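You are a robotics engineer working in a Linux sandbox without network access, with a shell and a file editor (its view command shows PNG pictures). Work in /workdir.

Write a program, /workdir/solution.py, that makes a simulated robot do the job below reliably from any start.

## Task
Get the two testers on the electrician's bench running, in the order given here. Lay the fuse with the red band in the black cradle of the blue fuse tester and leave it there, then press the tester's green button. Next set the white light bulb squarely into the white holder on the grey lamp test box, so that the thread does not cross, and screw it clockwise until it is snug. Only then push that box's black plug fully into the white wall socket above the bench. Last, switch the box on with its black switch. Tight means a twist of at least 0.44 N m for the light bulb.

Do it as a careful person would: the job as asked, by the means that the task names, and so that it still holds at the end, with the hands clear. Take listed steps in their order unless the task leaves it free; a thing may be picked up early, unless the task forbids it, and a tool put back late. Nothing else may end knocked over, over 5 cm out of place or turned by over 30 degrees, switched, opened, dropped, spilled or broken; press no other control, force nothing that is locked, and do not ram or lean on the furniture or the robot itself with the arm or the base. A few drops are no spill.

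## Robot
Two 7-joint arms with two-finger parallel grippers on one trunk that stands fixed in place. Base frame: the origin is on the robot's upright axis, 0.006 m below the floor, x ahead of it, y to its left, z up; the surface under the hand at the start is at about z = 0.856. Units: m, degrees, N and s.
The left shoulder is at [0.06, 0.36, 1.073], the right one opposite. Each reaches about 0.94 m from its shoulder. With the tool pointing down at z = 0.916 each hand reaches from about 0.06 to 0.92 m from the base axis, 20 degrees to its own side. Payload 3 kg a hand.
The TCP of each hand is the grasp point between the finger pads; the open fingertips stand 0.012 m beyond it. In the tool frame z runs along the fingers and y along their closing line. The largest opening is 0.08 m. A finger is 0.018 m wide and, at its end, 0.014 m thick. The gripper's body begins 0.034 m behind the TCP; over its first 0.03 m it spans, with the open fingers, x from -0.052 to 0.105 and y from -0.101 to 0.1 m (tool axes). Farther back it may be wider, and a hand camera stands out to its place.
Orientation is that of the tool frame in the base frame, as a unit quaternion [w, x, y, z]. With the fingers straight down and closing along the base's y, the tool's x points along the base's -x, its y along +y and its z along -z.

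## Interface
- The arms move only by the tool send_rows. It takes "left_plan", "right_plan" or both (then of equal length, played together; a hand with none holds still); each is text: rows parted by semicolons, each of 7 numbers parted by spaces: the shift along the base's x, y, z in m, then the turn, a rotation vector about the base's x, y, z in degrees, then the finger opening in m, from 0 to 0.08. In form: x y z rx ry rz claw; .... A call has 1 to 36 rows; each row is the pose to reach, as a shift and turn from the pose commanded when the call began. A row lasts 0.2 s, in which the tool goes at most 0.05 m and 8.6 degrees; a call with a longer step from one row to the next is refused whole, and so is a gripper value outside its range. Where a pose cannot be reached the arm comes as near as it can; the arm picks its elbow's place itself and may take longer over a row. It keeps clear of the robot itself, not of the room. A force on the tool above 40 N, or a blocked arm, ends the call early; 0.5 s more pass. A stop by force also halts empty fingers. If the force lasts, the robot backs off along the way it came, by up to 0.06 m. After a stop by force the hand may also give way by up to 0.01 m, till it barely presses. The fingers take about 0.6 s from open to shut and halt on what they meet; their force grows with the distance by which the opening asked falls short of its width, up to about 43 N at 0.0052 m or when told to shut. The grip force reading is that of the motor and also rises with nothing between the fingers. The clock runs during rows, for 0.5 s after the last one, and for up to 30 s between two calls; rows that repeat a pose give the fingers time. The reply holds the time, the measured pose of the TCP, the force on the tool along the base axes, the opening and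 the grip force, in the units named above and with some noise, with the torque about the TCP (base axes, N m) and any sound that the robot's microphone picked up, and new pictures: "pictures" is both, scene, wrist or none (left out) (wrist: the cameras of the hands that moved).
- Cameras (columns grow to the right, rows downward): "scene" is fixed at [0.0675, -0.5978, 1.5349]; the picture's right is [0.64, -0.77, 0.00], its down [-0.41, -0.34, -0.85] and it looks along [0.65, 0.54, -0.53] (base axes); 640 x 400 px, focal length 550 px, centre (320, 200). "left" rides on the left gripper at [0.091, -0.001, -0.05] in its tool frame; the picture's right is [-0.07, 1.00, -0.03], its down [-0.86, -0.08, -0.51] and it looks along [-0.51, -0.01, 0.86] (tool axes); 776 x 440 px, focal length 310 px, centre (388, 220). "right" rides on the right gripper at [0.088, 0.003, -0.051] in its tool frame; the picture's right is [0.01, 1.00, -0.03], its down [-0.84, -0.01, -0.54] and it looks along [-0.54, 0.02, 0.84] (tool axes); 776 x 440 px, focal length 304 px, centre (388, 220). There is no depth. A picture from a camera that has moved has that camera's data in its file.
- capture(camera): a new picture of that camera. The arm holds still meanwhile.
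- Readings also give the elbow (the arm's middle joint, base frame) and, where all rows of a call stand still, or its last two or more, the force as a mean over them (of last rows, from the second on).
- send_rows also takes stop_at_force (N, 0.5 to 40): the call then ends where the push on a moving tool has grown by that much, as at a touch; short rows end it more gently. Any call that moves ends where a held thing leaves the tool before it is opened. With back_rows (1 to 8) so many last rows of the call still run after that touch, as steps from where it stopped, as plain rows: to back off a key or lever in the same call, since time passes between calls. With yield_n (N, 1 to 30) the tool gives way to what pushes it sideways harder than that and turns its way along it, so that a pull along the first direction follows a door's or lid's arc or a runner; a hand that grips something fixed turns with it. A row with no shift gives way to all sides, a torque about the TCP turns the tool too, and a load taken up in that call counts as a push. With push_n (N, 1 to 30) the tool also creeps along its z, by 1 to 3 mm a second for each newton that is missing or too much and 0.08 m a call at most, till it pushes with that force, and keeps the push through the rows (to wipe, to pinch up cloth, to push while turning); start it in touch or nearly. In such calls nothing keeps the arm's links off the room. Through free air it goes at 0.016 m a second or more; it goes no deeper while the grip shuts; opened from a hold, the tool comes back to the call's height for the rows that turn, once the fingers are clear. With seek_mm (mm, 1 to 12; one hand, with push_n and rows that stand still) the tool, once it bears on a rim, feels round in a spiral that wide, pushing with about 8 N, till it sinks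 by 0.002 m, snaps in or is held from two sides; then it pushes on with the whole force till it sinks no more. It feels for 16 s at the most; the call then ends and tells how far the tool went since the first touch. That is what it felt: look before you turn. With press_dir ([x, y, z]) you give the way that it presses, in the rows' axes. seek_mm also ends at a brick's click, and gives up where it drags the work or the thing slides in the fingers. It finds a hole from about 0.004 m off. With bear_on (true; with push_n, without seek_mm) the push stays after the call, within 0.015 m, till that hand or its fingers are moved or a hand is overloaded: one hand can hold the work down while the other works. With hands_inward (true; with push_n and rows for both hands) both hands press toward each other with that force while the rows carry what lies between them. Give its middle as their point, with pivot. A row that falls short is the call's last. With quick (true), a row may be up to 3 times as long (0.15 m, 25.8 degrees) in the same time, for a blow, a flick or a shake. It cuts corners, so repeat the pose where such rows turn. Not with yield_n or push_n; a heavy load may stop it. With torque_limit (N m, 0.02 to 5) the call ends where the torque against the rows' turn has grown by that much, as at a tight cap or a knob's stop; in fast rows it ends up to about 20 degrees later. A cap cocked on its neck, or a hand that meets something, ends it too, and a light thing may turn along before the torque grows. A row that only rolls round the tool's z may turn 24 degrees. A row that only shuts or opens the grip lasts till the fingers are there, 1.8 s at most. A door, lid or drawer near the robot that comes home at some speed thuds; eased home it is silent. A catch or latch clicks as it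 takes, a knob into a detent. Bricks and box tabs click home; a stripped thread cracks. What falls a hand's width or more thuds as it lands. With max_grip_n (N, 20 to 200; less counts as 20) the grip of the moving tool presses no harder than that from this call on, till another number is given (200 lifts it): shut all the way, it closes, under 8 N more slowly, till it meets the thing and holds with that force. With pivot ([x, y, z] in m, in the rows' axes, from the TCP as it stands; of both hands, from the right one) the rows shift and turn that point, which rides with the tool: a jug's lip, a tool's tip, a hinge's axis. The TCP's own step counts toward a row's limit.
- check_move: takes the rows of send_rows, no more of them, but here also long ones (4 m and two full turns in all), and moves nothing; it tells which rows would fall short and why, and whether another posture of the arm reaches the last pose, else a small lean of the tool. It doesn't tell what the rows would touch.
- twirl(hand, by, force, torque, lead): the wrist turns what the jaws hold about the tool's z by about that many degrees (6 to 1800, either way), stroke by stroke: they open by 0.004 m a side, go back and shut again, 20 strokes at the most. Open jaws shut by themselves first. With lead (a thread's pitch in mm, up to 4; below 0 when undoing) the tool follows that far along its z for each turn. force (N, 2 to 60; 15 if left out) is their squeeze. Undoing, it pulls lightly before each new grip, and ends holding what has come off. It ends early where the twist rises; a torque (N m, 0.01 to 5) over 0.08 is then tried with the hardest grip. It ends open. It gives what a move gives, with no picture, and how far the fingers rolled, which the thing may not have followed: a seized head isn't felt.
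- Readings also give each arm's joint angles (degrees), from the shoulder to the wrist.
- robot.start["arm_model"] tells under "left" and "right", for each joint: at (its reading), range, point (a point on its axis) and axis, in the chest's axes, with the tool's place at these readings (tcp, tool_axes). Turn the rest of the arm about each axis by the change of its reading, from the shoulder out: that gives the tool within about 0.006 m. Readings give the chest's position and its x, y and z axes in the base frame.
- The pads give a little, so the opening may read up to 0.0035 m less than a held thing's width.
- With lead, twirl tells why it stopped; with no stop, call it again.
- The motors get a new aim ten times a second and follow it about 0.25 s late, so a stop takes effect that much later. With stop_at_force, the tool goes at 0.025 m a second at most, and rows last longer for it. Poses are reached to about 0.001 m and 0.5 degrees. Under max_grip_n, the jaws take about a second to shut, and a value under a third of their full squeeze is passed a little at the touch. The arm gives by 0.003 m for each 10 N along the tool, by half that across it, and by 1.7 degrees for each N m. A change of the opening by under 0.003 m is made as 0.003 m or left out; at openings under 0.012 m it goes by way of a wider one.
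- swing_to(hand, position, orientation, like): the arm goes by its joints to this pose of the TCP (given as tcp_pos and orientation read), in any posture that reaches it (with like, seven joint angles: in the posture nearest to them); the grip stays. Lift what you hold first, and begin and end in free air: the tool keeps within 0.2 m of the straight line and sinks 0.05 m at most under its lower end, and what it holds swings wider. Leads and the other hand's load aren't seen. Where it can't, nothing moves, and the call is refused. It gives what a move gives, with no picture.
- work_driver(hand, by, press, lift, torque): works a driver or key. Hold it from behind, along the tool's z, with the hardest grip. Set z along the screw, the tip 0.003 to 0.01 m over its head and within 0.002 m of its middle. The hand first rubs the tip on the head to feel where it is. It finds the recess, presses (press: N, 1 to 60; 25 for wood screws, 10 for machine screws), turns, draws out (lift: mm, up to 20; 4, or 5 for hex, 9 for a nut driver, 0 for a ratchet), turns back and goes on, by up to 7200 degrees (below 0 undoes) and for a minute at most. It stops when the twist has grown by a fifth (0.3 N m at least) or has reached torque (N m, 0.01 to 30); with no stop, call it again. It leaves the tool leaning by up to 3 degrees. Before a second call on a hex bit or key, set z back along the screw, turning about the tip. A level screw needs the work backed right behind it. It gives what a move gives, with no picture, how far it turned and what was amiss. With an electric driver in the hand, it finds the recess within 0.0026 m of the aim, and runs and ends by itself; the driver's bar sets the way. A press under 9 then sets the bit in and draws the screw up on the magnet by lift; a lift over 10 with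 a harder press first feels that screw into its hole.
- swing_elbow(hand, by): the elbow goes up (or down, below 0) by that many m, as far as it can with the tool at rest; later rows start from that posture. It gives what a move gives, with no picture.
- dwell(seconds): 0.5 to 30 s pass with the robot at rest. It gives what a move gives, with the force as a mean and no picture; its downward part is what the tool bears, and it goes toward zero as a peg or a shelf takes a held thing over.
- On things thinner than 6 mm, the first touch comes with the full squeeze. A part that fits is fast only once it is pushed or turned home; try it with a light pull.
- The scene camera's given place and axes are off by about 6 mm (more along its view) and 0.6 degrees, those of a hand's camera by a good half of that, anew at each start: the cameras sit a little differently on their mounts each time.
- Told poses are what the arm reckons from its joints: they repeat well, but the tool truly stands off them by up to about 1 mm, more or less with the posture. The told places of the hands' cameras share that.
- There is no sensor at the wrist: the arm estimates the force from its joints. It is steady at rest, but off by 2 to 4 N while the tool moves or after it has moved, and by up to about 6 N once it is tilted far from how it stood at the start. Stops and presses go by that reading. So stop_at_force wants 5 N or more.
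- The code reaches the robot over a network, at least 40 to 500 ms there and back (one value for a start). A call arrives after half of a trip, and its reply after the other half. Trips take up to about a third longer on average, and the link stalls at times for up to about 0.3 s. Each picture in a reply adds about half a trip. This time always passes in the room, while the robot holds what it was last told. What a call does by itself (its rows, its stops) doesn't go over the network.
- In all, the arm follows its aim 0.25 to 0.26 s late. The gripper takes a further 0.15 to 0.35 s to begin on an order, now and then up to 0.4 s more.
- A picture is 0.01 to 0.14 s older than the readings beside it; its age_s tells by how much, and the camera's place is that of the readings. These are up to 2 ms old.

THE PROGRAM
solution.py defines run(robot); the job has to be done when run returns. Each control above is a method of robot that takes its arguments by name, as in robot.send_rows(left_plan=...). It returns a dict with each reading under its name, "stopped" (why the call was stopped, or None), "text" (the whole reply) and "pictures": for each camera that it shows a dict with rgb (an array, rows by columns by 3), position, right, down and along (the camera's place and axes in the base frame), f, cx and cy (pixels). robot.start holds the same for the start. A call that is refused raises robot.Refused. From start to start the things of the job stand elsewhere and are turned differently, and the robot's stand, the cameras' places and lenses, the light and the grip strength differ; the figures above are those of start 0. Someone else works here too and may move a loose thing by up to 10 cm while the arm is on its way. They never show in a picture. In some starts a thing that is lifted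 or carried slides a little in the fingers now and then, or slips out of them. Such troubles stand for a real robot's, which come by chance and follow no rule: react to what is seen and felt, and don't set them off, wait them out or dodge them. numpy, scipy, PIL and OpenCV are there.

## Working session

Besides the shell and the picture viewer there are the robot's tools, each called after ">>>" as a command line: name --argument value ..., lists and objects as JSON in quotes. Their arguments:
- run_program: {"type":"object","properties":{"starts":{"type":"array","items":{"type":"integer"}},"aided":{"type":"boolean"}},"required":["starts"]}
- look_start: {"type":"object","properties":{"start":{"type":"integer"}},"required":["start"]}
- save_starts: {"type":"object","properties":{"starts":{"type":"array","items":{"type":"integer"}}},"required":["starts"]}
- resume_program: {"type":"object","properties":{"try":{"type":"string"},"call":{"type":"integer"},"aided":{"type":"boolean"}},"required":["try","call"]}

Start 0 reads:
t: 0.0
left_tcp_pos: [0.4774, 0.0853, 1.318]
left_orientation: [0.0, 0.0, 1.0, -0.001]
left_contact_force: [0.0, 0.0, 0.0]
left_moment: [0.0, 0.0, 0.0]
left_gripper_width: 0.08
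left_grasp_force: 0.1
left_joint angles: [28.4, -7.6, 4.4, 90.7, 0.6, 96.8, 32.9]
left_elbow: [0.092, 0.3359, 1.3972]
right_tcp_pos: [0.5203, -0.3046, 1.3211]
right_orientation: [0.001, -0.001, 1.0, 0.0]
right_contact_force: [0.0, 0.0, 0.0]
right_moment: [0.0, 0.0, 0.0]
right_gripper_width: 0.08
right_grasp_force: 0.0
right_joint angles: [1.1, -14.0, 4.8, 96.9, 1.1, 96.9, 5.8]
right_elbow: [0.0631, -0.3531, 1.4]
chest position: [-0.0, -0.0001, 1.073]
chest axes: [[1.0, 0.0, 0.0], [0.0, 1.0, 0.0], [0.0, 0.0, 1.0]]
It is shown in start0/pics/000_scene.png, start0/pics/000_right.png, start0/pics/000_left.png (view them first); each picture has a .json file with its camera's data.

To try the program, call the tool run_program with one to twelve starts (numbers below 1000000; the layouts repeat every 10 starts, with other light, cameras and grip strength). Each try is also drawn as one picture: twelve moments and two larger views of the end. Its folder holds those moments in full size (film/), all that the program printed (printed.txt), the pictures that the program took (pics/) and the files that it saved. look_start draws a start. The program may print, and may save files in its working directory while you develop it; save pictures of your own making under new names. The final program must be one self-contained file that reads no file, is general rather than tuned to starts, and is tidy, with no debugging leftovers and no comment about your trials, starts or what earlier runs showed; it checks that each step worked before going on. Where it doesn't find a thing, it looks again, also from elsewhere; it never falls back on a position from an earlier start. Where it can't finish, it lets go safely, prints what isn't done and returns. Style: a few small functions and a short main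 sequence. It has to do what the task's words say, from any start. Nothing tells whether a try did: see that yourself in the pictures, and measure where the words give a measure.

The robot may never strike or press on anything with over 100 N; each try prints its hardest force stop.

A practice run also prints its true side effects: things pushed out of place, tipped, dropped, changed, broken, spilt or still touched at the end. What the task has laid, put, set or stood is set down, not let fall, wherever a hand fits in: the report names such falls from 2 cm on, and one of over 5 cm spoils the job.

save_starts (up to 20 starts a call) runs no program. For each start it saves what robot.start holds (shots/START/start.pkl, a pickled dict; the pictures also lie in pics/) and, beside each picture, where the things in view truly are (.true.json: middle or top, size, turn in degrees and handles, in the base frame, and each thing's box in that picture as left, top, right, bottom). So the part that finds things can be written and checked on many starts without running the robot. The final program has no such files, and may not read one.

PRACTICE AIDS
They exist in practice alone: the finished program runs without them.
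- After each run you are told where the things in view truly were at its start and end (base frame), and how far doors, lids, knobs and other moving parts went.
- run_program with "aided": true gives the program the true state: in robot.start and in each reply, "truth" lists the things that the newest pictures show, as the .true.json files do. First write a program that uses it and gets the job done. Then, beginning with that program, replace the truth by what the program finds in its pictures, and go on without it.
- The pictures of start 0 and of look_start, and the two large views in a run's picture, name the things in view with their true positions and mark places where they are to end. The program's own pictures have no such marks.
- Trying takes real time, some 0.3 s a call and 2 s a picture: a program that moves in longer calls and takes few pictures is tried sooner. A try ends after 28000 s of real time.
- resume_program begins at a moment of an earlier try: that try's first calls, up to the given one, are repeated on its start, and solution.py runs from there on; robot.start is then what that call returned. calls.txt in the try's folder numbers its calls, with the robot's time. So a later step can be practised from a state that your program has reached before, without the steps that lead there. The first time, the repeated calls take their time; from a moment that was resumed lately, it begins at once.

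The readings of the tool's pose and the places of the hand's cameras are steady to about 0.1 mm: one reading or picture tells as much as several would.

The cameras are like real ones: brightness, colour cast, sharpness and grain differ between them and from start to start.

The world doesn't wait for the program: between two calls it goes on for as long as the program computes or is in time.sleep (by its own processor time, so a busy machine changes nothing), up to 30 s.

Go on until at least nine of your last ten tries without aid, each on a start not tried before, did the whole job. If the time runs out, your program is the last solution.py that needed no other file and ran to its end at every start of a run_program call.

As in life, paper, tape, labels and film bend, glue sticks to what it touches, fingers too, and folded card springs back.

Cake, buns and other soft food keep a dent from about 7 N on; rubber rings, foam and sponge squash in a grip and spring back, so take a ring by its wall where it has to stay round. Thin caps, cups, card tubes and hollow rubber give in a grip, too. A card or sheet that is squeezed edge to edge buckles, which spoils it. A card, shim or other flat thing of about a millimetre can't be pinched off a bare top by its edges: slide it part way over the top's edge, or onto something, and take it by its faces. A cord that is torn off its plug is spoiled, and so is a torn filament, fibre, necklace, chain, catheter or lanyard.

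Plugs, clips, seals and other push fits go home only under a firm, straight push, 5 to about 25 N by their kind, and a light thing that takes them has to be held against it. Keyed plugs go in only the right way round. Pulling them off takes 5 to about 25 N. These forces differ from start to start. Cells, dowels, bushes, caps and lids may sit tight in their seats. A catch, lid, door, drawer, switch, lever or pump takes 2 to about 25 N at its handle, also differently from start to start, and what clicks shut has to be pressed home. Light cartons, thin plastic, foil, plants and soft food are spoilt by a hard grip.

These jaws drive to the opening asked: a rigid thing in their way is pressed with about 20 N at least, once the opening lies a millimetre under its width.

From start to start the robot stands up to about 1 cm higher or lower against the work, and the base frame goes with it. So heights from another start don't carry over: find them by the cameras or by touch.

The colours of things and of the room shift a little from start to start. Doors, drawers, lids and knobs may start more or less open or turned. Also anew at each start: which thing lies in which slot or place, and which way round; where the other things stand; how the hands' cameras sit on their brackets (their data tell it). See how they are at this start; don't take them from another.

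```bash
cd /workdir; ls -laR . | head -50; cat start0/pics/*.json; nproc; python3 --version
```

```text
.:
total 16
drwxr-xr-x  4 agent agent 4096 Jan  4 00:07 .
drwxr-xr-x 22 root  root  4096 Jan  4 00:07 ..
drwxr-xr-x  2 agent agent 4096 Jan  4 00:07 pics
drwxr-xr-x  3 agent agent 4096 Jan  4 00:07 start0

./pics:
total 8
drwxr-xr-x 2 agent agent 4096 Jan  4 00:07 .
drwxr-xr-x 4 agent agent 4096 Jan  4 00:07 ..

./start0:
total 12
drwxr-xr-x 3 agent agent 4096 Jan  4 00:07 .
drwxr-xr-x 4 agent agent 4096 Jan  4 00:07 ..
drwxr-xr-x 2 agent agent 4096 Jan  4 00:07 pics

./start0/pics:
total 1200
drwxr-xr-x 2 agent agent   4096 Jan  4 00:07 .
drwxr-xr-x 3 agent agent   4096 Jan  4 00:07 ..
-rw-r--r-- 1 agent agent    196 Jan  1  1970 000_left.json
-rw-r--r-- 1 agent agent 400065 Jan  1  1970 000_left.png
-rw-r--r-- 1 agent agent    199 Jan  1  1970 000_right.json
-rw-r--r-- 1 agent agent 392787 Jan  1  1970 000_right.png
-rw-r--r-- 1 agent agent    198 Jan  1  1970 000_scene.json
-rw-r--r-- 1 agent agent 413534 Jan  1  1970 000_scene.png
{"position": [0.3852, 0.0853, 1.3679], "right": [0.072, 0.997, 0.0295], "down": [0.8601, -0.077, 0.5042], "along": [0.5049, -0.0109, -0.8631], "f": 310.3, "cx": 388.0, "cy": 220.0, "age_s": 0.046}{"position": [0.432, -0.3035, 1.3724], "right": [-0.0065, 0.9997, 0.0256], "down": [0.8395, -0.0085, 0.5431], "along": [0.5432, 0.0251, -0.8392], "f": 304.1, "cx": 388.0, "cy": 220.0, "age_s": 0.041}{"position": [0.0675, -0.5978, 1.5349], "right": [0.6415, -0.7672, 0.0], "down": [-0.4064, -0.3398, -0.8481], "along": [0.6507, 0.544, -0.5298], "f": 549.5, "cx": 320.0, "cy": 200.0, "age_s": 0.106}2
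Python 3.13.15
```

View /workdir/start0/pics/000_scene.png

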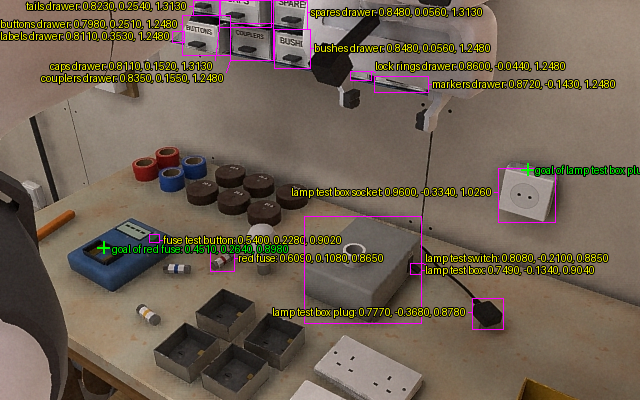

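View /workdir/start0/pics/000_right.png

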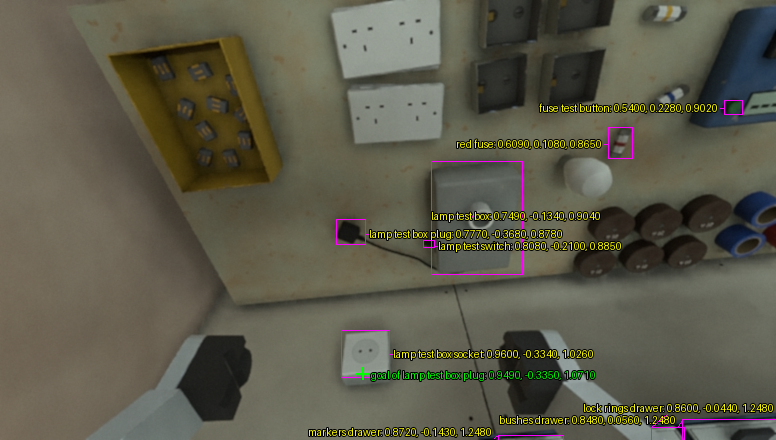

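View /workdir/start0/pics/000_left.png

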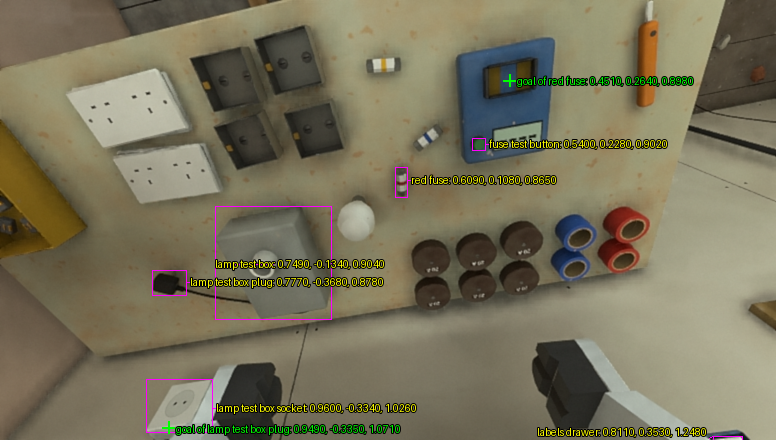

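>>> save_starts --starts '[0,1,2,3,4,5,6,7,8,9,10,11,12,13,14,15,16,17,18,19]'

```text
shots/0: start.pkl, pics/000_scene.true.json, pics/000_right.true.json, pics/000_left.true.json
shots/1: start.pkl, pics/000_scene.true.json, pics/000_right.true.json, pics/000_left.true.json
shots/2: start.pkl, pics/000_scene.true.json, pics/000_right.true.json, pics/000_left.true.json
shots/3: start.pkl, pics/000_scene.true.json, pics/000_right.true.json, pics/000_left.true.json
shots/4: start.pkl, pics/000_scene.true.json, pics/000_right.true.json, pics/000_left.true.json
shots/5: start.pkl, pics/000_scene.true.json, pics/000_right.true.json, pics/000_left.true.json
shots/6: start.pkl, pics/000_scene.true.json, pics/000_right.true.json, pics/000_left.true.json
shots/7: start.pkl, pics/000_scene.true.json, pics/000_right.true.json, pics/000_left.true.json
shots/8: start.pkl, pics/000_scene.true.json, pics/000_right.true.json, pics/000_left.true.json
shots/9: start.pkl, pics/000_scene.true.json, pics/000_right.true.json, pics/000_left.true.json
shots/10: start.pkl, pics/000_scene.true.json, pics/000_right.true.json, pics/000_left.true.json
shots/11: start.pkl, pics/000_scene.true.json, pics/000_right.true.json, pics/000_left.true.json
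shots/12: start.pkl, pics/000_scene.true.json, pics/000_right.true.json, pics/000_left.true.json
shots/13: start.pkl, pics/000_scene.true.json, pics/000_right.true.json, pics/000_left.true.json
shots/14: start.pkl, pics/000_scene.true.json, pics/000_right.true.json, pics/000_left.true.json
shots/15: start.pkl, pics/000_scene.true.json, pics/000_right.true.json, pics/000_left.true.json
shots/16: start.pkl, pics/000_scene.true.json, pics/000_right.true.json, pics/000_left.true.json
shots/17: start.pkl, pics/000_scene.true.json, pics/000_right.true.json, pics/000_left.true.json
shots/18: start.pkl, pics/000_scene.true.json, pics/000_right.true.json, pics/000_left.true.json
shots/19: start.pkl, pics/000_scene.true.json, pics/000_right.true.json, pics/000_left.true.json
```

```bash
cd /workdir; ls -R shots/0; cat shots/0/pics/000_left.true.json; echo; cat shots/0/pics/000_scene.true.json; echo; python3 -c "
import pickle
d=pickle.load(open('shots/0/start.pkl','rb'))
for k,v in d.items():
    if k=='pictures':
        for c,p in v.items(): print(c,{a:(b if a!='rgb' else b.shape) for a,b in p.items()})
    else: print(k,':',v)
"; pip list 2>/dev/null
```

```text
shots/0:
pics
start.pkl

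shots/0/pics:
000_left.json
000_left.png
000_left.true.json
000_right.json
000_right.png
000_right.true.json
000_scene.json
000_scene.png
000_scene.true.json
{"time_s": 0.0, "things": [{"name": "red fuse", "centre": [0.609, 0.108, 0.865], "size": [0.05, 0.018, 0.018], "yaw": 1.0, "tilt": 0, "foot_top_z": [0.856, 0.874], "box": [395, 167, 407, 197]}, {"name": "fuse cradle", "top": [0.451, 0.264, 0.898], "size": [0.058, 0.034], "yaw": -84.0}, {"name": "fuse test button", "centre": [0.54, 0.228, 0.902], "handles": [[0.54, 0.228, 0.906]], "moves": "slides", "axis": [0.0, 0.0, -1.0], "now": -0.0, "shut_open": [0.0, 0.004], "box": [472, 138, 485, 150]}, {"name": "lamp test box", "centre": [0.749, -0.134, 0.904], "size": [0.2, 0.14, 0.095], "yaw": 7.0, "tilt": 0, "foot_top_z": [0.856, 0.951], "box": [215, 206, 331, 319]}, {"name": "lamp test box plug", "centre": [0.777, -0.368, 0.878], "size": [0.036, 0.04, 0.043], "yaw": 152.0, "tilt": 1, "foot_top_z": [0.856, 0.899], "box": [152, 270, 186, 295]}, {"name": "lamp test box socket", "centre": [0.96, -0.334, 1.026], "size": [0.084, 0.084, 0.022], "yaw": -83.0, "tilt": 90, "foot_top_z": [0.984, 1.068], "box": [146, 379, 212, 432]}, {"name": "lamp test switch", "centre": [0.808, -0.21, 0.885], "handles": [[0.808, -0.216, 0.883]], "moves": "turns", "axis": [-0.99, -0.11, 0.0], "pivot": [0.806, -0.198, 0.891], "now": -0.0, "shut_open": [0.0, 50.0]}, {"name": "caps drawer", "centre": [0.811, 0.152, 1.313], "handles": [[0.72, 0.141, 1.311]], "moves": "slides", "axis": [-0.99, -0.12, 0.0], "now": 0.0251, "shut_open": [0.0, 0.128]}, {"name": "buttons drawer", "centre": [0.798, 0.251, 1.248], "handles": [[0.708, 0.24, 1.246]], "moves": "slides", "axis": [-0.99, -0.12, 0.0], "now": 0.0253, "shut_open": [0.0, 0.128]}, {"name": "couplers drawer",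 "centre": [0.835, 0.155, 1.248], "handles": [[0.745, 0.144, 1.246]], "moves": "slides", "axis": [-0.99, -0.12, 0.0], "now": 0.0, "shut_open": [0.0, 0.128]}, {"name": "spares drawer", "centre": [0.848, 0.056, 1.313], "handles": [[0.757, 0.045, 1.311]], "moves": "slides", "axis": [-0.99, -0.12, 0.0], "now": -0.0, "shut_open": [0.0, 0.128]}, {"name": "bushes drawer", "centre": [0.848, 0.056, 1.248], "handles": [[0.757, 0.045, 1.246]], "moves": "slides", "axis": [-0.99, -0.12, 0.0], "now": 0.0, "shut_open": [0.0, 0.128]}, {"name": "tails drawer", "centre": [0.823, 0.254, 1.313], "handles": [[0.733, 0.243, 1.311]], "moves": "slides", "axis": [-0.99, -0.12, 0.0], "now": 0.0, "shut_open": [0.0, 0.128]}, {"name": "markers drawer", "centre": [0.872, -0.143, 1.248], "handles": [[0.781, -0.154, 1.246]], "moves": "slides", "axis": [-0.99, -0.12, 0.0], "now": -0.0, "shut_open": [0.0, 0.128]}, {"name": "lock rings drawer", "centre": [0.86, -0.044, 1.248], "handles": [[0.769, -0.055, 1.246]], "moves": "slides", "axis": [-0.99, -0.12, 0.0], "now": 0.0, "shut_open": [0.0, 0.128]}, {"name": "labels drawer", "centre": [0.811, 0.353, 1.248], "handles": [[0.721, 0.342, 1.246]], "moves": "slides", "axis": [-0.99, -0.12, 0.0], "now": -0.0, "shut_open": [0.0, 0.128], "box": [713, 436, 742, 440]}]}
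{"time_s": 0.0, "things": [{"name": "red fuse", "centre": [0.609, 0.108, 0.865], "size": [0.05, 0.018, 0.018], "yaw": 1.0, "tilt": 0, "foot_top_z": [0.856, 0.874], "box": [210, 251, 234, 271]}, {"name": "fuse cradle", "top": [0.451, 0.264, 0.898], "size": [0.058, 0.034], "yaw": -84.0}, {"name": "fuse test button", "centre": [0.54, 0.228, 0.902], "handles": [[0.54, 0.228, 0.906]], "moves": "slides", "axis": [0.0, 0.0, -1.0], "now": -0.0, "shut_open": [0.0, 0.004], "box": [149, 234, 159, 242]}, {"name": "lamp test box", "centre": [0.749, -0.134, 0.904], "size": [0.2, 0.14, 0.095], "yaw": 7.0, "tilt": 0, "foot_top_z": [0.856, 0.951], "box": [304, 216, 421, 323]}, {"name": "lamp test box plug", "centre": [0.777, -0.368, 0.878], "size": [0.036, 0.04, 0.043], "yaw": 152.0, "tilt": 1, "foot_top_z": [0.856, 0.899], "box": [472, 298, 503, 329]}, {"name": "lamp test box socket", "centre": [0.96, -0.334, 1.026], "size": [0.084, 0.084, 0.022], "yaw": -83.0, "tilt": 90, "foot_top_z": [0.984, 1.068], "box": [498, 168, 555, 222]}, {"name": "lamp test switch", "centre": [0.808, -0.21, 0.885], "handles": [[0.808, -0.216, 0.883]], "moves": "turns", "axis": [-0.99, -0.11, 0.0], "pivot": [0.806, -0.198, 0.891], "now": -0.0, "shut_open": [0.0, 50.0], "box": [410, 263, 421, 274]}, {"name": "caps drawer", "centre": [0.811, 0.152, 1.313], "handles": [[0.72, 0.141, 1.311]], "moves": "slides", "axis": [-0.99, -0.12, 0.0], "now": 0.0251, "shut_open": [0.0, 0.128], "box": [219, 0, 271, 27]}, {"name": "buttons drawer", "centre": [0.798, 0.251, 1.248], "handles": [[0.708, 0.24, 1.246]], "moves": "slides", "axis": [-0.99, -0.12, 0.0], "now": 0.0253, "shut_open": [0.0, 0.128], "box": [182, 15, 230, 55]}, {"name": "couplers drawer", "centre": [0.835, 0.155, 1.248], "handles": [[0.745, 0.144, 1.246]], "moves":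 "slides", "axis": [-0.99, -0.12, 0.0], "now": 0.0, "shut_open": [0.0, 0.128], "box": [230, 23, 273, 60]}, {"name": "spares drawer", "centre": [0.848, 0.056, 1.313], "handles": [[0.757, 0.045, 1.311]], "moves": "slides", "axis": [-0.99, -0.12, 0.0], "now": -0.0, "shut_open": [0.0, 0.128], "box": [273, 0, 307, 29]}, {"name": "bushes drawer", "centre": [0.848, 0.056, 1.248], "handles": [[0.757, 0.045, 1.246]], "moves": "slides", "axis": [-0.99, -0.12, 0.0], "now": 0.0, "shut_open": [0.0, 0.128], "box": [274, 29, 310, 68]}, {"name": "tails drawer", "centre": [0.823, 0.254, 1.313], "handles": [[0.733, 0.243, 1.311]], "moves": "slides", "axis": [-0.99, -0.12, 0.0], "now": 0.0, "shut_open": [0.0, 0.128], "box": [193, 0, 220, 15]}, {"name": "markers drawer", "centre": [0.872, -0.143, 1.248], "handles": [[0.781, -0.154, 1.246]], "moves": "slides", "axis": [-0.99, -0.12, 0.0], "now": -0.0, "shut_open": [0.0, 0.128], "box": [374, 76, 428, 92]}, {"name": "lock rings drawer", "centre": [0.86, -0.044, 1.248], "handles": [[0.769, -0.055, 1.246]], "moves": "slides", "axis": [-0.99, -0.12, 0.0], "now": 0.0, "shut_open": [0.0, 0.128], "box": [350, 71, 371, 80]}, {"name": "labels drawer", "centre": [0.811, 0.353, 1.248], "handles": [[0.721, 0.342, 1.246]], "moves": "slides", "axis": [-0.99, -0.12, 0.0], "now": -0.0, "shut_open": [0.0, 0.128], "box": [172, 31, 184, 42]}]}
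stopped : None
text : t: 0.0
left_tcp_pos: [0.4774, 0.0853, 1.318]
left_orientation: [0.0, 0.0, 1.0, -0.001]
left_contact_force: [0.0, 0.0, 0.0]
left_moment: [0.0, 0.0, 0.0]
left_gripper_width: 0.08
left_grasp_force: 0.1
left_joint angles: [28.4, -7.6, 4.4, 90.7, 0.6, 96.8, 32.9]
left_elbow: [0.092, 0.3359, 1.3972]
right_tcp_pos: [0.5203, -0.3046, 1.3211]
right_orientation: [0.001, -0.001, 1.0, 0.0]
right_contact_force: [0.0, 0.0, 0.0]
right_moment: [0.0, 0.0, 0.0]
right_gripper_width: 0.08
right_grasp_force: 0.0
right_joint angles: [1.1, -14.0, 4.8, 96.9, 1.1, 96.9, 5.8]
right_elbow: [0.0631, -0.3531, 1.4]
chest position: [-0.0, -0.0001, 1.073]
chest axes: [[1.0, 0.0, 0.0], [0.0, 1.0, 0.0], [0.0, 0.0, 1.0]]
t : 0.0
left_tcp_pos : [0.4774, 0.0853, 1.318]
left_orientation : [0.0, 0.0, 1.0, -0.001]
left_contact_force : [0.0, 0.0, 0.0]
left_moment : [0.0, 0.0, 0.0]
left_gripper_width : 0.08
left_grasp_force : 0.1
left_joint angles : [28.4, -7.6, 4.4, 90.7, 0.6, 96.8, 32.9]
left_elbow : [0.092, 0.3359, 1.3972]
right_tcp_pos : [0.5203, -0.3046, 1.3211]
right_orientation : [0.001, -0.001, 1.0, 0.0]
right_contact_force : [0.0, 0.0, 0.0]
right_moment : [0.0, 0.0, 0.0]
right_gripper_width : 0.08
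right_grasp_force : 0.0
right_joint angles : [1.1, -14.0, 4.8, 96.9, 1.1, 96.9, 5.8]
right_elbow : [0.0631, -0.3531, 1.4]
chest position : [-0.0, -0.0001, 1.073]
chest axes : [[1.0, 0.0, 0.0], [0.0, 1.0, 0.0], [0.0, 0.0, 1.0]]
scene {'position': array([ 0.0675, -0.5978,  1.5349]), 'right': array([ 0.6415, -0.7672,  0.    ]), 'down': array([-0.4064, -0.3398, -0.8481]), 'along': array([ 0.6507,  0.544 , -0.5298]), 'f': 549.5, 'cx': 320.0, 'cy': 200.0, 'age_s': 0.106, 'rgb': (400, 640, 3)}
right {'position': array([ 0.432 , -0.3035,  1.3724]), 'right': array([-0.0065,  0.9997,  0.0256]), 'down': array([ 0.8395, -0.0085,  0.5431]), 'along': array([ 0.5432,  0.0251, -0.8392]), 'f': 304.1, 'cx': 388.0, 'cy': 220.0, 'age_s': 0.041, 'rgb': (440, 776, 3)}
left {'position': array([0.3852, 0.0853, 1.3679]), 'right': array([0.072 , 0.997 , 0.0295]), 'down': array([ 0.8601, -0.077 ,  0.5042]), 'along': array([ 0.5049, -0.0109, -0.8631]), 'f': 310.3, 'cx': 388.0, 'cy': 220.0, 'age_s': 0.046, 'rgb': (440, 776, 3)}
arm_model : {'left': {'at': [28.41, -7.63, 4.41, 90.72, 0.63, 96.8, 32.86], 'range': [[-164.0, 164.0], [-99.0, 99.0], [-164.0, 164.0], [6.0, 174.0], [-164.0, 164.0], [-33.0, 179.0], [-209.0, 119.0]], 'point': [[0.06, 0.36, 0.0], [0.06, 0.36, 0.0], [0.0231, 0.38, 0.3132], [0.0918, 0.3356, 0.3241], [0.4033, 0.1334, 0.452], [0.4033, 0.1334, 0.452], [0.4773, 0.0855, 0.3452]], 'axis': [[0.0, 0.0, -1.0], [0.4758, 0.8795, 0.0], [0.1168, -0.0632, -0.9912], [0.5415, 0.8407, 0.0102], [-0.834, 0.5386, -0.1198], [0.5426, 0.84, -0.0007], [-0.0008, 0.0013, 1.0]], 'slides': [False, False, False, False, False, False, False], 'tcp': [0.4774, 0.0854, 0.2452], 'tool_axes': [[-1.0, -0.0001, -0.0008], [-0.0001, 1.0, -0.0013], [0.0008, -0.0013, -1.0]]}, 'right': {'at': [1.07, -13.95, 4.77, 96.93,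 1.14, 96.89, 5.78], 'range': [[-164.0, 164.0], [-99.0, 99.0], [-164.0, 164.0], [6.0, 174.0], [-164.0, 164.0], [-33.0, 179.0], [-209.0, 119.0]], 'point': [[0.06, -0.36, 0.0], [0.06, -0.36, 0.0], [-0.0162, -0.3614, 0.3067], [0.0635, -0.3531, 0.3265], [0.4325, -0.3136, 0.455], [0.4325, -0.3136, 0.455], [0.5202, -0.3047, 0.3481]], 'axis': [[0.0, 0.0, 1.0], [-0.0187, 0.9998, 0.0], [-0.2411, -0.0045, 0.9705], [-0.0993, 0.9949, -0.0201], [0.9874, 0.101, 0.1214], [-0.1017, 0.9948, -0.0003], [0.0014, -0.0002, -1.0]], 'slides': [False, False, False, False, False, False, False], 'tcp': [0.5203, -0.3047, 0.2481], 'tool_axes': [[-1.0, -0.001, -0.0014], [-0.001, 1.0, -0.0002], [0.0014, -0.0002, -1.0]]}}
```

```bash
cd /workdir; mkdir -p dev; cat > dev/common.py <<'E'
import pickle, json, numpy as np, cv2, glob, os
def load(s):
    return pickle.load(open(f'/workdir/shots/{s}/start.pkl','rb'))
def truth(s):
    T={}
    for c in ('scene','left','right'):
        for t in json.load(open(f'/workdir/shots/{s}/pics/000_{c}.true.json'))['things']:
            T[t['name']]=t
    return T
def save(name,rgb):
    cv2.imwrite(name,cv2.cvtColor(rgb,cv2.COLOR_RGB2BGR))
E
cd dev; python3 -c "
from common import *
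for s in range(20):
    T=truth(s); d=load(s)
    print(s,'L',d['left_tcp_pos'],'R',d['right_tcp_pos'], d['pictures']['scene']['position'])
    for n,t in T.items():
        if 'drawer' in n: continue
        print('   ',n,{k:v for k,v in t.items() if k not in('name','box','moves','shut_open','now','size')})
    print('    drawers',[ (t['handles'][0]) for n,t in T.items() if 'drawer' in n][:20])
" | head -120; python3 -c "import cv2, scipy, numpy; print(cv2.__version__, scipy.__version__, numpy.__version__)"; python3 -c "import matplotlib"
```

```text
0 L [0.4774, 0.0853, 1.318] R [0.5203, -0.3046, 1.3211] [ 0.0675 -0.5978  1.5349]
    red fuse {'centre': [0.609, 0.108, 0.865], 'yaw': 1.0, 'tilt': 0, 'foot_top_z': [0.856, 0.874]}
    fuse cradle {'top': [0.451, 0.264, 0.898], 'yaw': -84.0}
    fuse test button {'centre': [0.54, 0.228, 0.902], 'handles': [[0.54, 0.228, 0.906]], 'axis': [0.0, 0.0, -1.0]}
    lamp test box {'centre': [0.749, -0.134, 0.904], 'yaw': 7.0, 'tilt': 0, 'foot_top_z': [0.856, 0.951]}
    lamp test box plug {'centre': [0.777, -0.368, 0.878], 'yaw': 152.0, 'tilt': 1, 'foot_top_z': [0.856, 0.899]}
    lamp test box socket {'centre': [0.96, -0.334, 1.026], 'yaw': -83.0, 'tilt': 90, 'foot_top_z': [0.984, 1.068]}
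    lamp test switch {'centre': [0.808, -0.21, 0.885], 'handles': [[0.808, -0.216, 0.883]], 'axis': [-0.99, -0.11, 0.0], 'pivot': [0.806, -0.198, 0.891]}
    drawers [[0.72, 0.141, 1.311], [0.708, 0.24, 1.246], [0.745, 0.144, 1.246], [0.757, 0.045, 1.311], [0.757, 0.045, 1.246], [0.733, 0.243, 1.311], [0.781, -0.154, 1.246], [0.769, -0.055, 1.246], [0.721, 0.342, 1.246]]
1 L [0.5662, 0.1315, 1.3075] R [0.5663, -0.392, 1.3405] [0.1332 0.5143 1.6525]
    red fuse {'centre': [0.589, 0.087, 0.861], 'yaw': 59.0, 'tilt': 0, 'foot_top_z': [0.852, 0.869]}
    fuse cradle {'top': [0.456, 0.269, 0.893], 'yaw': -94.0}
    fuse test button {'centre': [0.538, 0.218, 0.897], 'handles': [[0.538, 0.218, 0.902]], 'axis': [0.0, 0.0, -1.0]}
    lamp test box {'centre': [0.752, -0.11, 0.899], 'yaw': -107.0, 'tilt': 0, 'foot_top_z': [0.852, 0.947]}
    lamp test box plug {'centre': [0.82, -0.34, 0.873], 'yaw': -61.0, 'tilt': 1, 'foot_top_z': [0.851, 0.895]}
    lamp test box socket {'centre': [0.857, -0.409, 1.022], 'yaw': -92.0, 'tilt': 90, 'foot_top_z': [0.98, 1.064]}
    lamp test switch {'centre': [0.659, -0.135, 0.881], 'handles': [[0.653, -0.133, 0.878]], 'axis': [0.29, 0.96, 0.0], 'pivot': [0.67, -0.138, 0.887]}
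    bushes packet {'centre': [0.763, -0.006, 1.242], 'yaw': -96.0, 'tilt': 0, 'foot_top_z': [1.229, 1.255]}
    tails packet {'centre': [0.815, 0.193, 1.307], 'yaw': -92.0, 'tilt': 0, 'foot_top_z': [1.294, 1.32]}
    drawers [[0.718, 0.096, 1.307], [0.721, 0.196, 1.307], [0.718, 0.096, 1.242], [0.718, 0.096, 1.372], [0.721, 0.196, 1.242], [0.721, 0.196, 1.372], [0.689, -0.003, 1.242]]
2 L [0.4852, -0.0062, 1.2837] R [0.4458, -0.5145, 1.2764] [0.5224 0.5879 1.5939]
    red fuse {'centre': [0.366, 0.012, 0.857], 'yaw': -167.0, 'tilt': 0, 'foot_top_z': [0.848, 0.866]}
    fuse cradle {'top': [0.525, 0.158, 0.89], 'yaw': -90.0}
    fuse test button {'centre': [0.61, 0.112, 0.894], 'handles': [[0.61, 0.112, 0.898]], 'axis': [0.0, 0.0, -1.0]}
    lamp test box {'centre': [0.674, -0.438, 0.896], 'yaw': -178.0, 'tilt': 0, 'foot_top_z': [0.848, 0.943]}
    lamp test box plug {'centre': [0.743, -0.711, 0.87], 'yaw': -141.0, 'tilt': 1, 'foot_top_z': [0.848, 0.892]}
    lamp test box socket {'centre': [0.872, -0.539, 1.018], 'yaw': -96.0, 'tilt': 90, 'foot_top_z': [0.976, 1.06]}
    lamp test switch {'centre': [0.621, -0.357, 0.878], 'handles': [[0.621, -0.352, 0.875]], 'axis': [1.0, 0.04, 0.0], 'pivot': [0.621, -0.37, 0.883]}
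    bushes packet {'centre': [0.806, -0.131, 1.238], 'yaw': -100.0, 'tilt': 0, 'foot_top_z': [1.225, 1.251]}
    drawers [[0.742, -0.024, 1.238], [0.733, -0.123, 1.238], [0.732, -0.123, 1.368], [0.768, -0.026, 1.303], [0.768, -0.026, 1.368], [0.757, -0.126, 1.303], [0.778, 0.073, 1.303], [0.778, 0.073, 1.238]]
3 L [0.3328, -0.0475, 1.3754] R [0.3505, -0.4177, 1.3657] [-0.042  -0.8796  1.6484]
    red fuse {'centre': [0.545, -0.101, 0.864], 'yaw': -105.0, 'tilt': 0, 'foot_top_z': [0.855, 0.873]}
    fuse cradle {'top': [0.383, 0.004, 0.896], 'yaw': -95.0}
    fuse test button {'centre': [0.464, -0.049, 0.9], 'handles': [[0.464, -0.049, 0.905]], 'axis': [0.0, 0.0, -1.0]}
    lamp test box {'centre': [0.656, -0.464, 0.902], 'yaw': -4.0, 'tilt': 0, 'foot_top_z': [0.855, 0.95]}
    lamp test box plug {'centre': [0.735, -0.589, 0.876], 'yaw': 113.0, 'tilt': 14, 'foot_top_z': [0.85, 0.902]}
    lamp test box socket {'centre': [0.774, -0.659, 1.025], 'yaw': -93.0, 'tilt': 90, 'foot_top_z': [0.983, 1.067]}
    lamp test switch {'centre': [0.7, -0.55, 0.884], 'handles': [[0.699, -0.556, 0.882]], 'axis': [-1.0, 0.07, 0.0], 'pivot': [0.7, -0.538, 0.89]}
    crimps packet {'centre': [0.729, -0.355, 1.31], 'yaw': -93.0, 'tilt': 0, 'foot_top_z': [1.297, 1.323]}
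    drawers [[0.604, -0.448, 1.44], [0.61, -0.349, 1.44], [0.629, -0.45, 1.375], [0.629, -0.45, 1.31], [0.635, -0.35, 1.375], [0.635, -0.35, 1.31], [0.629, -0.45, 1.245], [0.616, -0.249, 1.375]]
4 L [0.455, 0.1689, 1.3523] R [0.5272, -0.1918, 1.2836] [0.2495 1.3387 1.926 ]
    red fuse {'centre': [0.409, 0.076, 0.849], 'yaw': -133.0, 'tilt': 0, 'foot_top_z': [0.84, 0.858]}
    fuse cradle {'top': [0.48, 0.271, 0.882], 'yaw': -85.0}
    fuse test button {'centre': [0.568, 0.233, 0.886], 'handles': [[0.568, 0.233, 0.89]], 'axis': [0.0, 0.0, -1.0]}
    lamp test box {'centre': [0.839, -0.032, 0.888], 'yaw': -136.0, 'tilt': 0, 'foot_top_z': [0.84, 0.935]}
    lamp test box plug {'centre': [0.922, -0.267, 0.86], 'yaw': 19.0, 'tilt': 21, 'foot_top_z': [0.833, 0.888]}
    lamp test box socket {'centre': [0.964, -0.326, 1.01], 'yaw': -85.0, 'tilt': 90, 'foot_top_z': [0.968, 1.052]}
    lamp test switch {'centre': [0.746, -0.007, 0.869], 'handles': [[0.742, -0.003, 0.867]], 'axis': [0.72, 0.69, 0.0], 'pivot': [0.754, -0.016, 0.875]}
    lock rings packet {'centre': [0.863, -0.037, 1.23], 'yaw': -74.0, 'tilt': 0, 'foot_top_z': [1.217, 1.243]}
    drawers [[0.791, -0.141, 1.295], [0.791, -0.141, 1.23], [0.791, -0.141, 1.36], [0.74, 0.156, 1.36], [0.782, -0.041, 1.295], [0.731, 0.256, 1.295], [0.74, 0.156, 1.425], [0.782, -0.041, 1.23]]
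5 L [0.4846, 0.0189, 1.3145] R [0.4505, -0.3084, 1.3569] [0.0501 0.965  1.8057]
    red fuse {'centre': [0.367, 0.266, 0.851], 'yaw': 153.0, 'tilt': 0, 'foot_top_z': [0.842, 0.86]}
    fuse cradle {'top': [0.466, 0.235, 0.884], 'yaw': -95.0}
    fuse test button {'centre': [0.547, 0.183, 0.888], 'handles': [[0.547, 0.183, 0.892]], 'axis': [0.0, 0.0, -1.0]}
    lamp test box {'centre': [0.649, -0.277, 0.89], 'yaw': -48.0, 'tilt': 0, 'foot_top_z': [0.842, 0.937]}
    lamp test box plug {'centre': [0.598, -0.545, 0.864], 'yaw': 48.0, 'tilt': 1, 'foot_top_z': [0.842, 0.885]}
    lamp test box socket {'centre': [0.835, -0.441, 1.012], 'yaw': -94.0, 'tilt': 90, 'foot_top_z': [0.97, 1.054]}
    lamp test switch {'centre': [0.621, -0.369, 0.871], 'handles': [[0.617, -0.373, 0.869]], 'axis': [-0.67, 0.74, 0.0], 'pivot': [0.63, -0.361, 0.877]}
    drawers [[0.682, -0.03, 1.427], [0.707, -0.031, 1.297], [0.689, 0.07, 1.427], [0.668, -0.229, 1.297], [0.707, -0.031, 1.362], [0.714, 0.068, 1.297], [0.714, 0.068, 1.362], [0.707, -0.031, 1.232], [0.714, 0.068, 1.232]]
6 L [0.4101, 0.0076, 1.32] R [0.475, -0.4044, 1.3327] [0.3982 0.382  1.8474]
    red fuse {'centre': [0.531, 0.064, 0.861], 'yaw': 69.0, 'tilt': 0, 'foot_top_z': [0.853, 0.87]}
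    fuse cradle {'top': [0.406, 0.227, 0.894], 'yaw': -95.0}
    fuse test button {'centre': [0.486, 0.174, 0.898], 'handles': [[0.486, 0.174, 0.903]], 'axis': [0.0, 0.0, -1.0]}
    lamp test box {'centre': [0.674, -0.305, 0.9], 'yaw': 0.0, 'tilt': 0, 'foot_top_z': [0.853, 0.948]}
    lamp test box plug {'centre': [0.707, -0.44, 0.874], 'yaw': -90.0, 'tilt': 1, 'foot_top_z': [0.852, 0.896]}
    lamp test box socket {'centre': [0.8, -0.43, 1.023], 'yaw': -92.0, 'tilt': 90, 'foot_top_z': [0.981, 1.065]}
    lamp test switch {'centre': [0.724, -0.387, 0.882], 'handles': [[0.724, -0.393, 0.879]], 'axis': [-1.0, 0.0, 0.0], 'pivot': [0.724, -0.375, 0.888]}
    pipe clip {'centre': [0.665, -0.225, 1.439], 'yaw': 93.0, 'tilt': 0, 'foot_top_z': [1.425, 1.453]}
    pins packet {'centre': [0.732, -0.028, 1.373], 'yaw': -96.0, 'tilt': 0, 'foot_top_z': [1.36, 1.386]}
    ties packet {'centre': [0.732, -0.028, 1.438], 'yaw': -96.0, 'tilt': 0, 'foot_top_z': [1.425, 1.451]}
    drawers [[0.626, -0.224, 1.308], [0.626, -0.224, 1.438], [0.651, -0.225, 1.373], [0.651, -0.225, 1.243], [0.658, -0.025, 1.308], [0.658, -0.025, 1.373]]
7 L [0.5499, 0.2563, 1.311] R [0.4412, -0.2023, 1.3267] [-0.2134  1.2036  1.9654]
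    red fuse {'centre': [0.395, 0.271, 0.851], 'yaw': 54.0, 'tilt': 0, 'foot_top_z': [0.842, 0.859]}
    fuse cradle {'top': [0.497, 0.288, 0.883], 'yaw': -86.0}
    fuse test button {'centre': [0.585, 0.249, 0.887], 'handles': [[0.585, 0.249, 0.892]], 'axis': [0.0, 0.0, -1.0]}
    lamp test box {'centre': [0.842, -0.09, 0.889], 'yaw': -117.0, 'tilt': 0, 'foot_top_z': [0.842, 0.937]}
    lamp test box plug {'centre': [0.917, -0.258, 0.865], 'yaw': -13.0, 'tilt': 9, 'foot_top_z': [0.84, 0.889]}
    lamp test box socket {'centre': [0.963, -0.324, 1.012], 'yaw': -85.0, 'tilt': 90, 'foot_top_z': [0.97, 1.054]}
    lamp test switch {'centre': [0.746, -0.098, 0.871], 'handles': [[0.741, -0.096, 0.868]], 'axis': [0.45, 0.89, 0.0], 'pivot': [0.757, -0.104, 0.877]}
    links packet {'centre': [0.801, 0.366, 1.297], 'yaw': -89.0, 'tilt': 0, 'foot_top_z': [1.284, 1.31]}
    lugs packet {'centre': [0.801, 0.366, 1.362], 'yaw': -89.0, 'tilt': 0, 'foot_top_z': [1.349, 1.375]}
    grommets packet {'centre': [0.801, 0.366, 1.427], 'yaw': -89.0, 'tilt': 0, 'foot_top_z': [1.414, 1.44]}
    drawers [[0.727, 0.36, 1.297], [0.727, 0.36, 1.362], [0.76, 0.262, 1.297], [0.76, 0.262, 1.362], [0.76, 0.262, 1.232], [0.727, 0.36, 1.427]]
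8 L [0.4105, -0.0015, 1.3389] R [0.4078, -0.4156, 1.3141] [-0.066   0.8503  1.7459]
    red fuse {'centre': [0.394, 0.106, 0.864], 'yaw': -7.0, 'tilt': 0, 'foot_top_z': [0.855, 0.873]}
    fuse cradle {'top': [0.51, 0.194, 0.897], 'yaw': -90.0}
    fuse test button {'centre': [0.595, 0.148, 0.901], 'handles': [[0.595, 0.148, 0.905]], 'axis': [0.0, 0.0, -1.0]}
    lamp test box {'centre': [0.782, -0.413, 0.903], 'yaw': 8.0, 'tilt': 0, 'foot_top_z': [0.855, 0.95]}
    lamp test box plug {'centre': [0.891, -0.282, 0.877], 'yaw': 113.0, 'tilt': 1, 'foot_top_z': [0.855, 0.899]}
    lamp test box socket {'centre': [0.922, -0.467, 1.025], 'yaw': -92.0, 'tilt': 90, 'foot_top_z': [0.983, 1.067]}
    drawers [[0.755, -0.061, 1.375], [0.758, 0.039, 1.245]]
9 L [0.4699, 0.1209, 1.3411] R [0.4645, -0.2925, 1.3504] [0.2998 0.7318 1.5795]
    red fuse {'centre': [0.49, 0.092, 0.859], 'yaw': -26.0, 'tilt': 0, 'foot_top_z': [0.85, 0.868]}
    fuse cradle {'top': [0.342, 0.275, 0.892], 'yaw': -83.0}
    fuse test button {'centre': [0.432, 0.241, 0.896], 'handles': [[0.432, 0.241, 0.9]], 'axis': [0.0, 0.0, -1.0]}
    lamp test box {'centre': [0.623, -0.19, 0.898], 'yaw': -80.0, 'tilt': 0, 'foot_top_z': [0.85, 0.945]}
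    lamp test box plug {'centre': [0.803, -0.444, 0.872], 'yaw': 161.0, 'tilt': 0, 'foot_top_z': [0.85, 0.894]}
    lamp test box socket {'centre': [0.847, -0.318, 1.02], 'yaw': -84.0, 'tilt': 90, 'foot_top_z': [0.978, 1.062]}
    lamp test switch {'centre': [0.551, -0.253, 0.88], 'handles': [[0.545, -0.254, 0.877]], 'axis': [-0.17, 0.99, 0.0], 'pivot': [0.563, -0.251, 0.885]}
    bushes packet {'centre': [0.696, 0.068, 1.24], 'yaw': -88.0, 'tilt': 0, 'foot_top_z': [1.227, 1.253]}
    couplers packet {'centre': [0.724, 0.172, 1.24], 'yaw': -80.0, 'tilt': 0, 'foot_top_z': [1.227, 1.253]}
    drawers [[0.611, 0.159, 1.305], [0.611, 0.159, 1.24], [0.636, 0.162, 1.37], [0.622, 0.06, 1.24], [0.647, 0.062, 1.37], [0.647, 0.062, 1.305], [0.6, 0.258, 1.24]]
10 L [0.4675, 0.1287, 1.3729] R [0.4416, -0.2753, 1.2854] [ 0.7243 -0.599   1.8135]
    red fuse {'centre': [0.609, 0.108, 0.861], 'yaw': 1.0, 'tilt': 0, 'foot_top_z': [0.852, 0.87]}
    fuse cradle {'top': [0.451, 0.264, 0.894], 'yaw': -84.0}
    fuse test button {'centre': [0.54, 0.228, 0.898], 'handles': [[0.54, 0.228, 0.902]], 'axis': [0.0, 0.0, -1.0]}
    lamp test box {'centre': [0.749, -0.134, 0.9], 'yaw': 7.0, 'tilt': 0, 'foot_top_z': [0.852, 0.947]}
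    lamp test box plug {'centre': [0.777, -0.368, 0.874], 'yaw': 152.0, 'tilt': 1, 'foot_top_z': [0.852, 0.895]}
    lamp test box socket {'centre': [0.96, -0.334, 1.022], 'yaw': -83.0, 'tilt': 90, 'foot_top_z': [0.98, 1.064]}
    lamp test switch {'centre': [0.808, -0.21, 0.881], 'handles': [[0.808, -0.216, 0.879]], 'axis': [-0.99, -0.11, 0.0], 'pivot': [0.806, -0.198, 0.887]}
    drawers [[0.72, 0.141, 1.372], [0.72, 0.141, 1.307], [0.72, 0.141, 1.437], [0.732, 0.041, 1.307], [0.733, 0.243, 1.307], [0.757, 0.045, 1.372], [0.696, 0.339, 1.372], [0.745, 0.144, 1.242], [0.757, 0.045, 1.437]]
11 L [0.4747, 0.0975, 1.2822] R [0.5405, -0.397, 1.3098] [0.4277 0.7549 2.0236]
    red fuse {'centre': [0.589, 0.087, 0.858], 'yaw': 59.0, 'tilt': 0, 'foot_top_z': [0.849, 0.867]}
    fuse cradle {'top': [0.456, 0.27, 0.891], 'yaw': -94.0}
    fuse test button {'centre': [0.537, 0.218, 0.895], 'handles': [[0.537, 0.218, 0.899]], 'axis': [0.0, 0.0, -1.0]}
    lamp test box {'centre': [0.752, -0.11, 0.897], 'yaw': -107.0, 'tilt': 0, 'foot_top_z': [0.849, 0.944]}
    lamp test box plug {'centre': [0.821, -0.34, 0.871], 'yaw': -61.0, 'tilt': 1, 'foot_top_z': [0.849, 0.893]}
    lamp test box socket {'centre': [0.857, -0.409, 1.019], 'yaw': -92.0, 'tilt': 90, 'foot_top_z': [0.977, 1.061]}
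    lamp test switch {'centre': [0.659, -0.135, 0.878], 'handles': [[0.653, -0.133, 0.876]], 'axis': [0.29, 0.96, 0.0], 'pivot': [0.67, -0.138, 0.884]}
    buttons packet {'centre': [0.789, 0.194, 1.239], 'yaw': -92.0, 'tilt': 0, 'foot_top_z': [1.226, 1.252]}
4.12.0 1.16.1 2.3.5Exception ignored on flushing sys.stdout:
BrokenPipeError: [Errno 32] Broken pipe
Traceback (most recent call last):
  File "<string>", line 1, in <module>
    import matplotlib
ModuleNotFoundError: No module named 'matplotlib'
```

```bash
cd /workdir/dev; python3 -c "
from common import *
for k in range(5):
  rows=[]
  for s in (2*k,2*k+1):
    d=load(s); P=d['pictures']
    sc=np.zeros((440,640,3),np.uint8); sc[:400]=P['scene']['rgb']
    rows.append(np.hstack([sc,P['left']['rgb'][::-1,::-1],P['right']['rgb'][::-1,::-1]]))
  save(f'/tmp/m{k}.png',np.vstack(rows))
"
```

```text
(no output)
```

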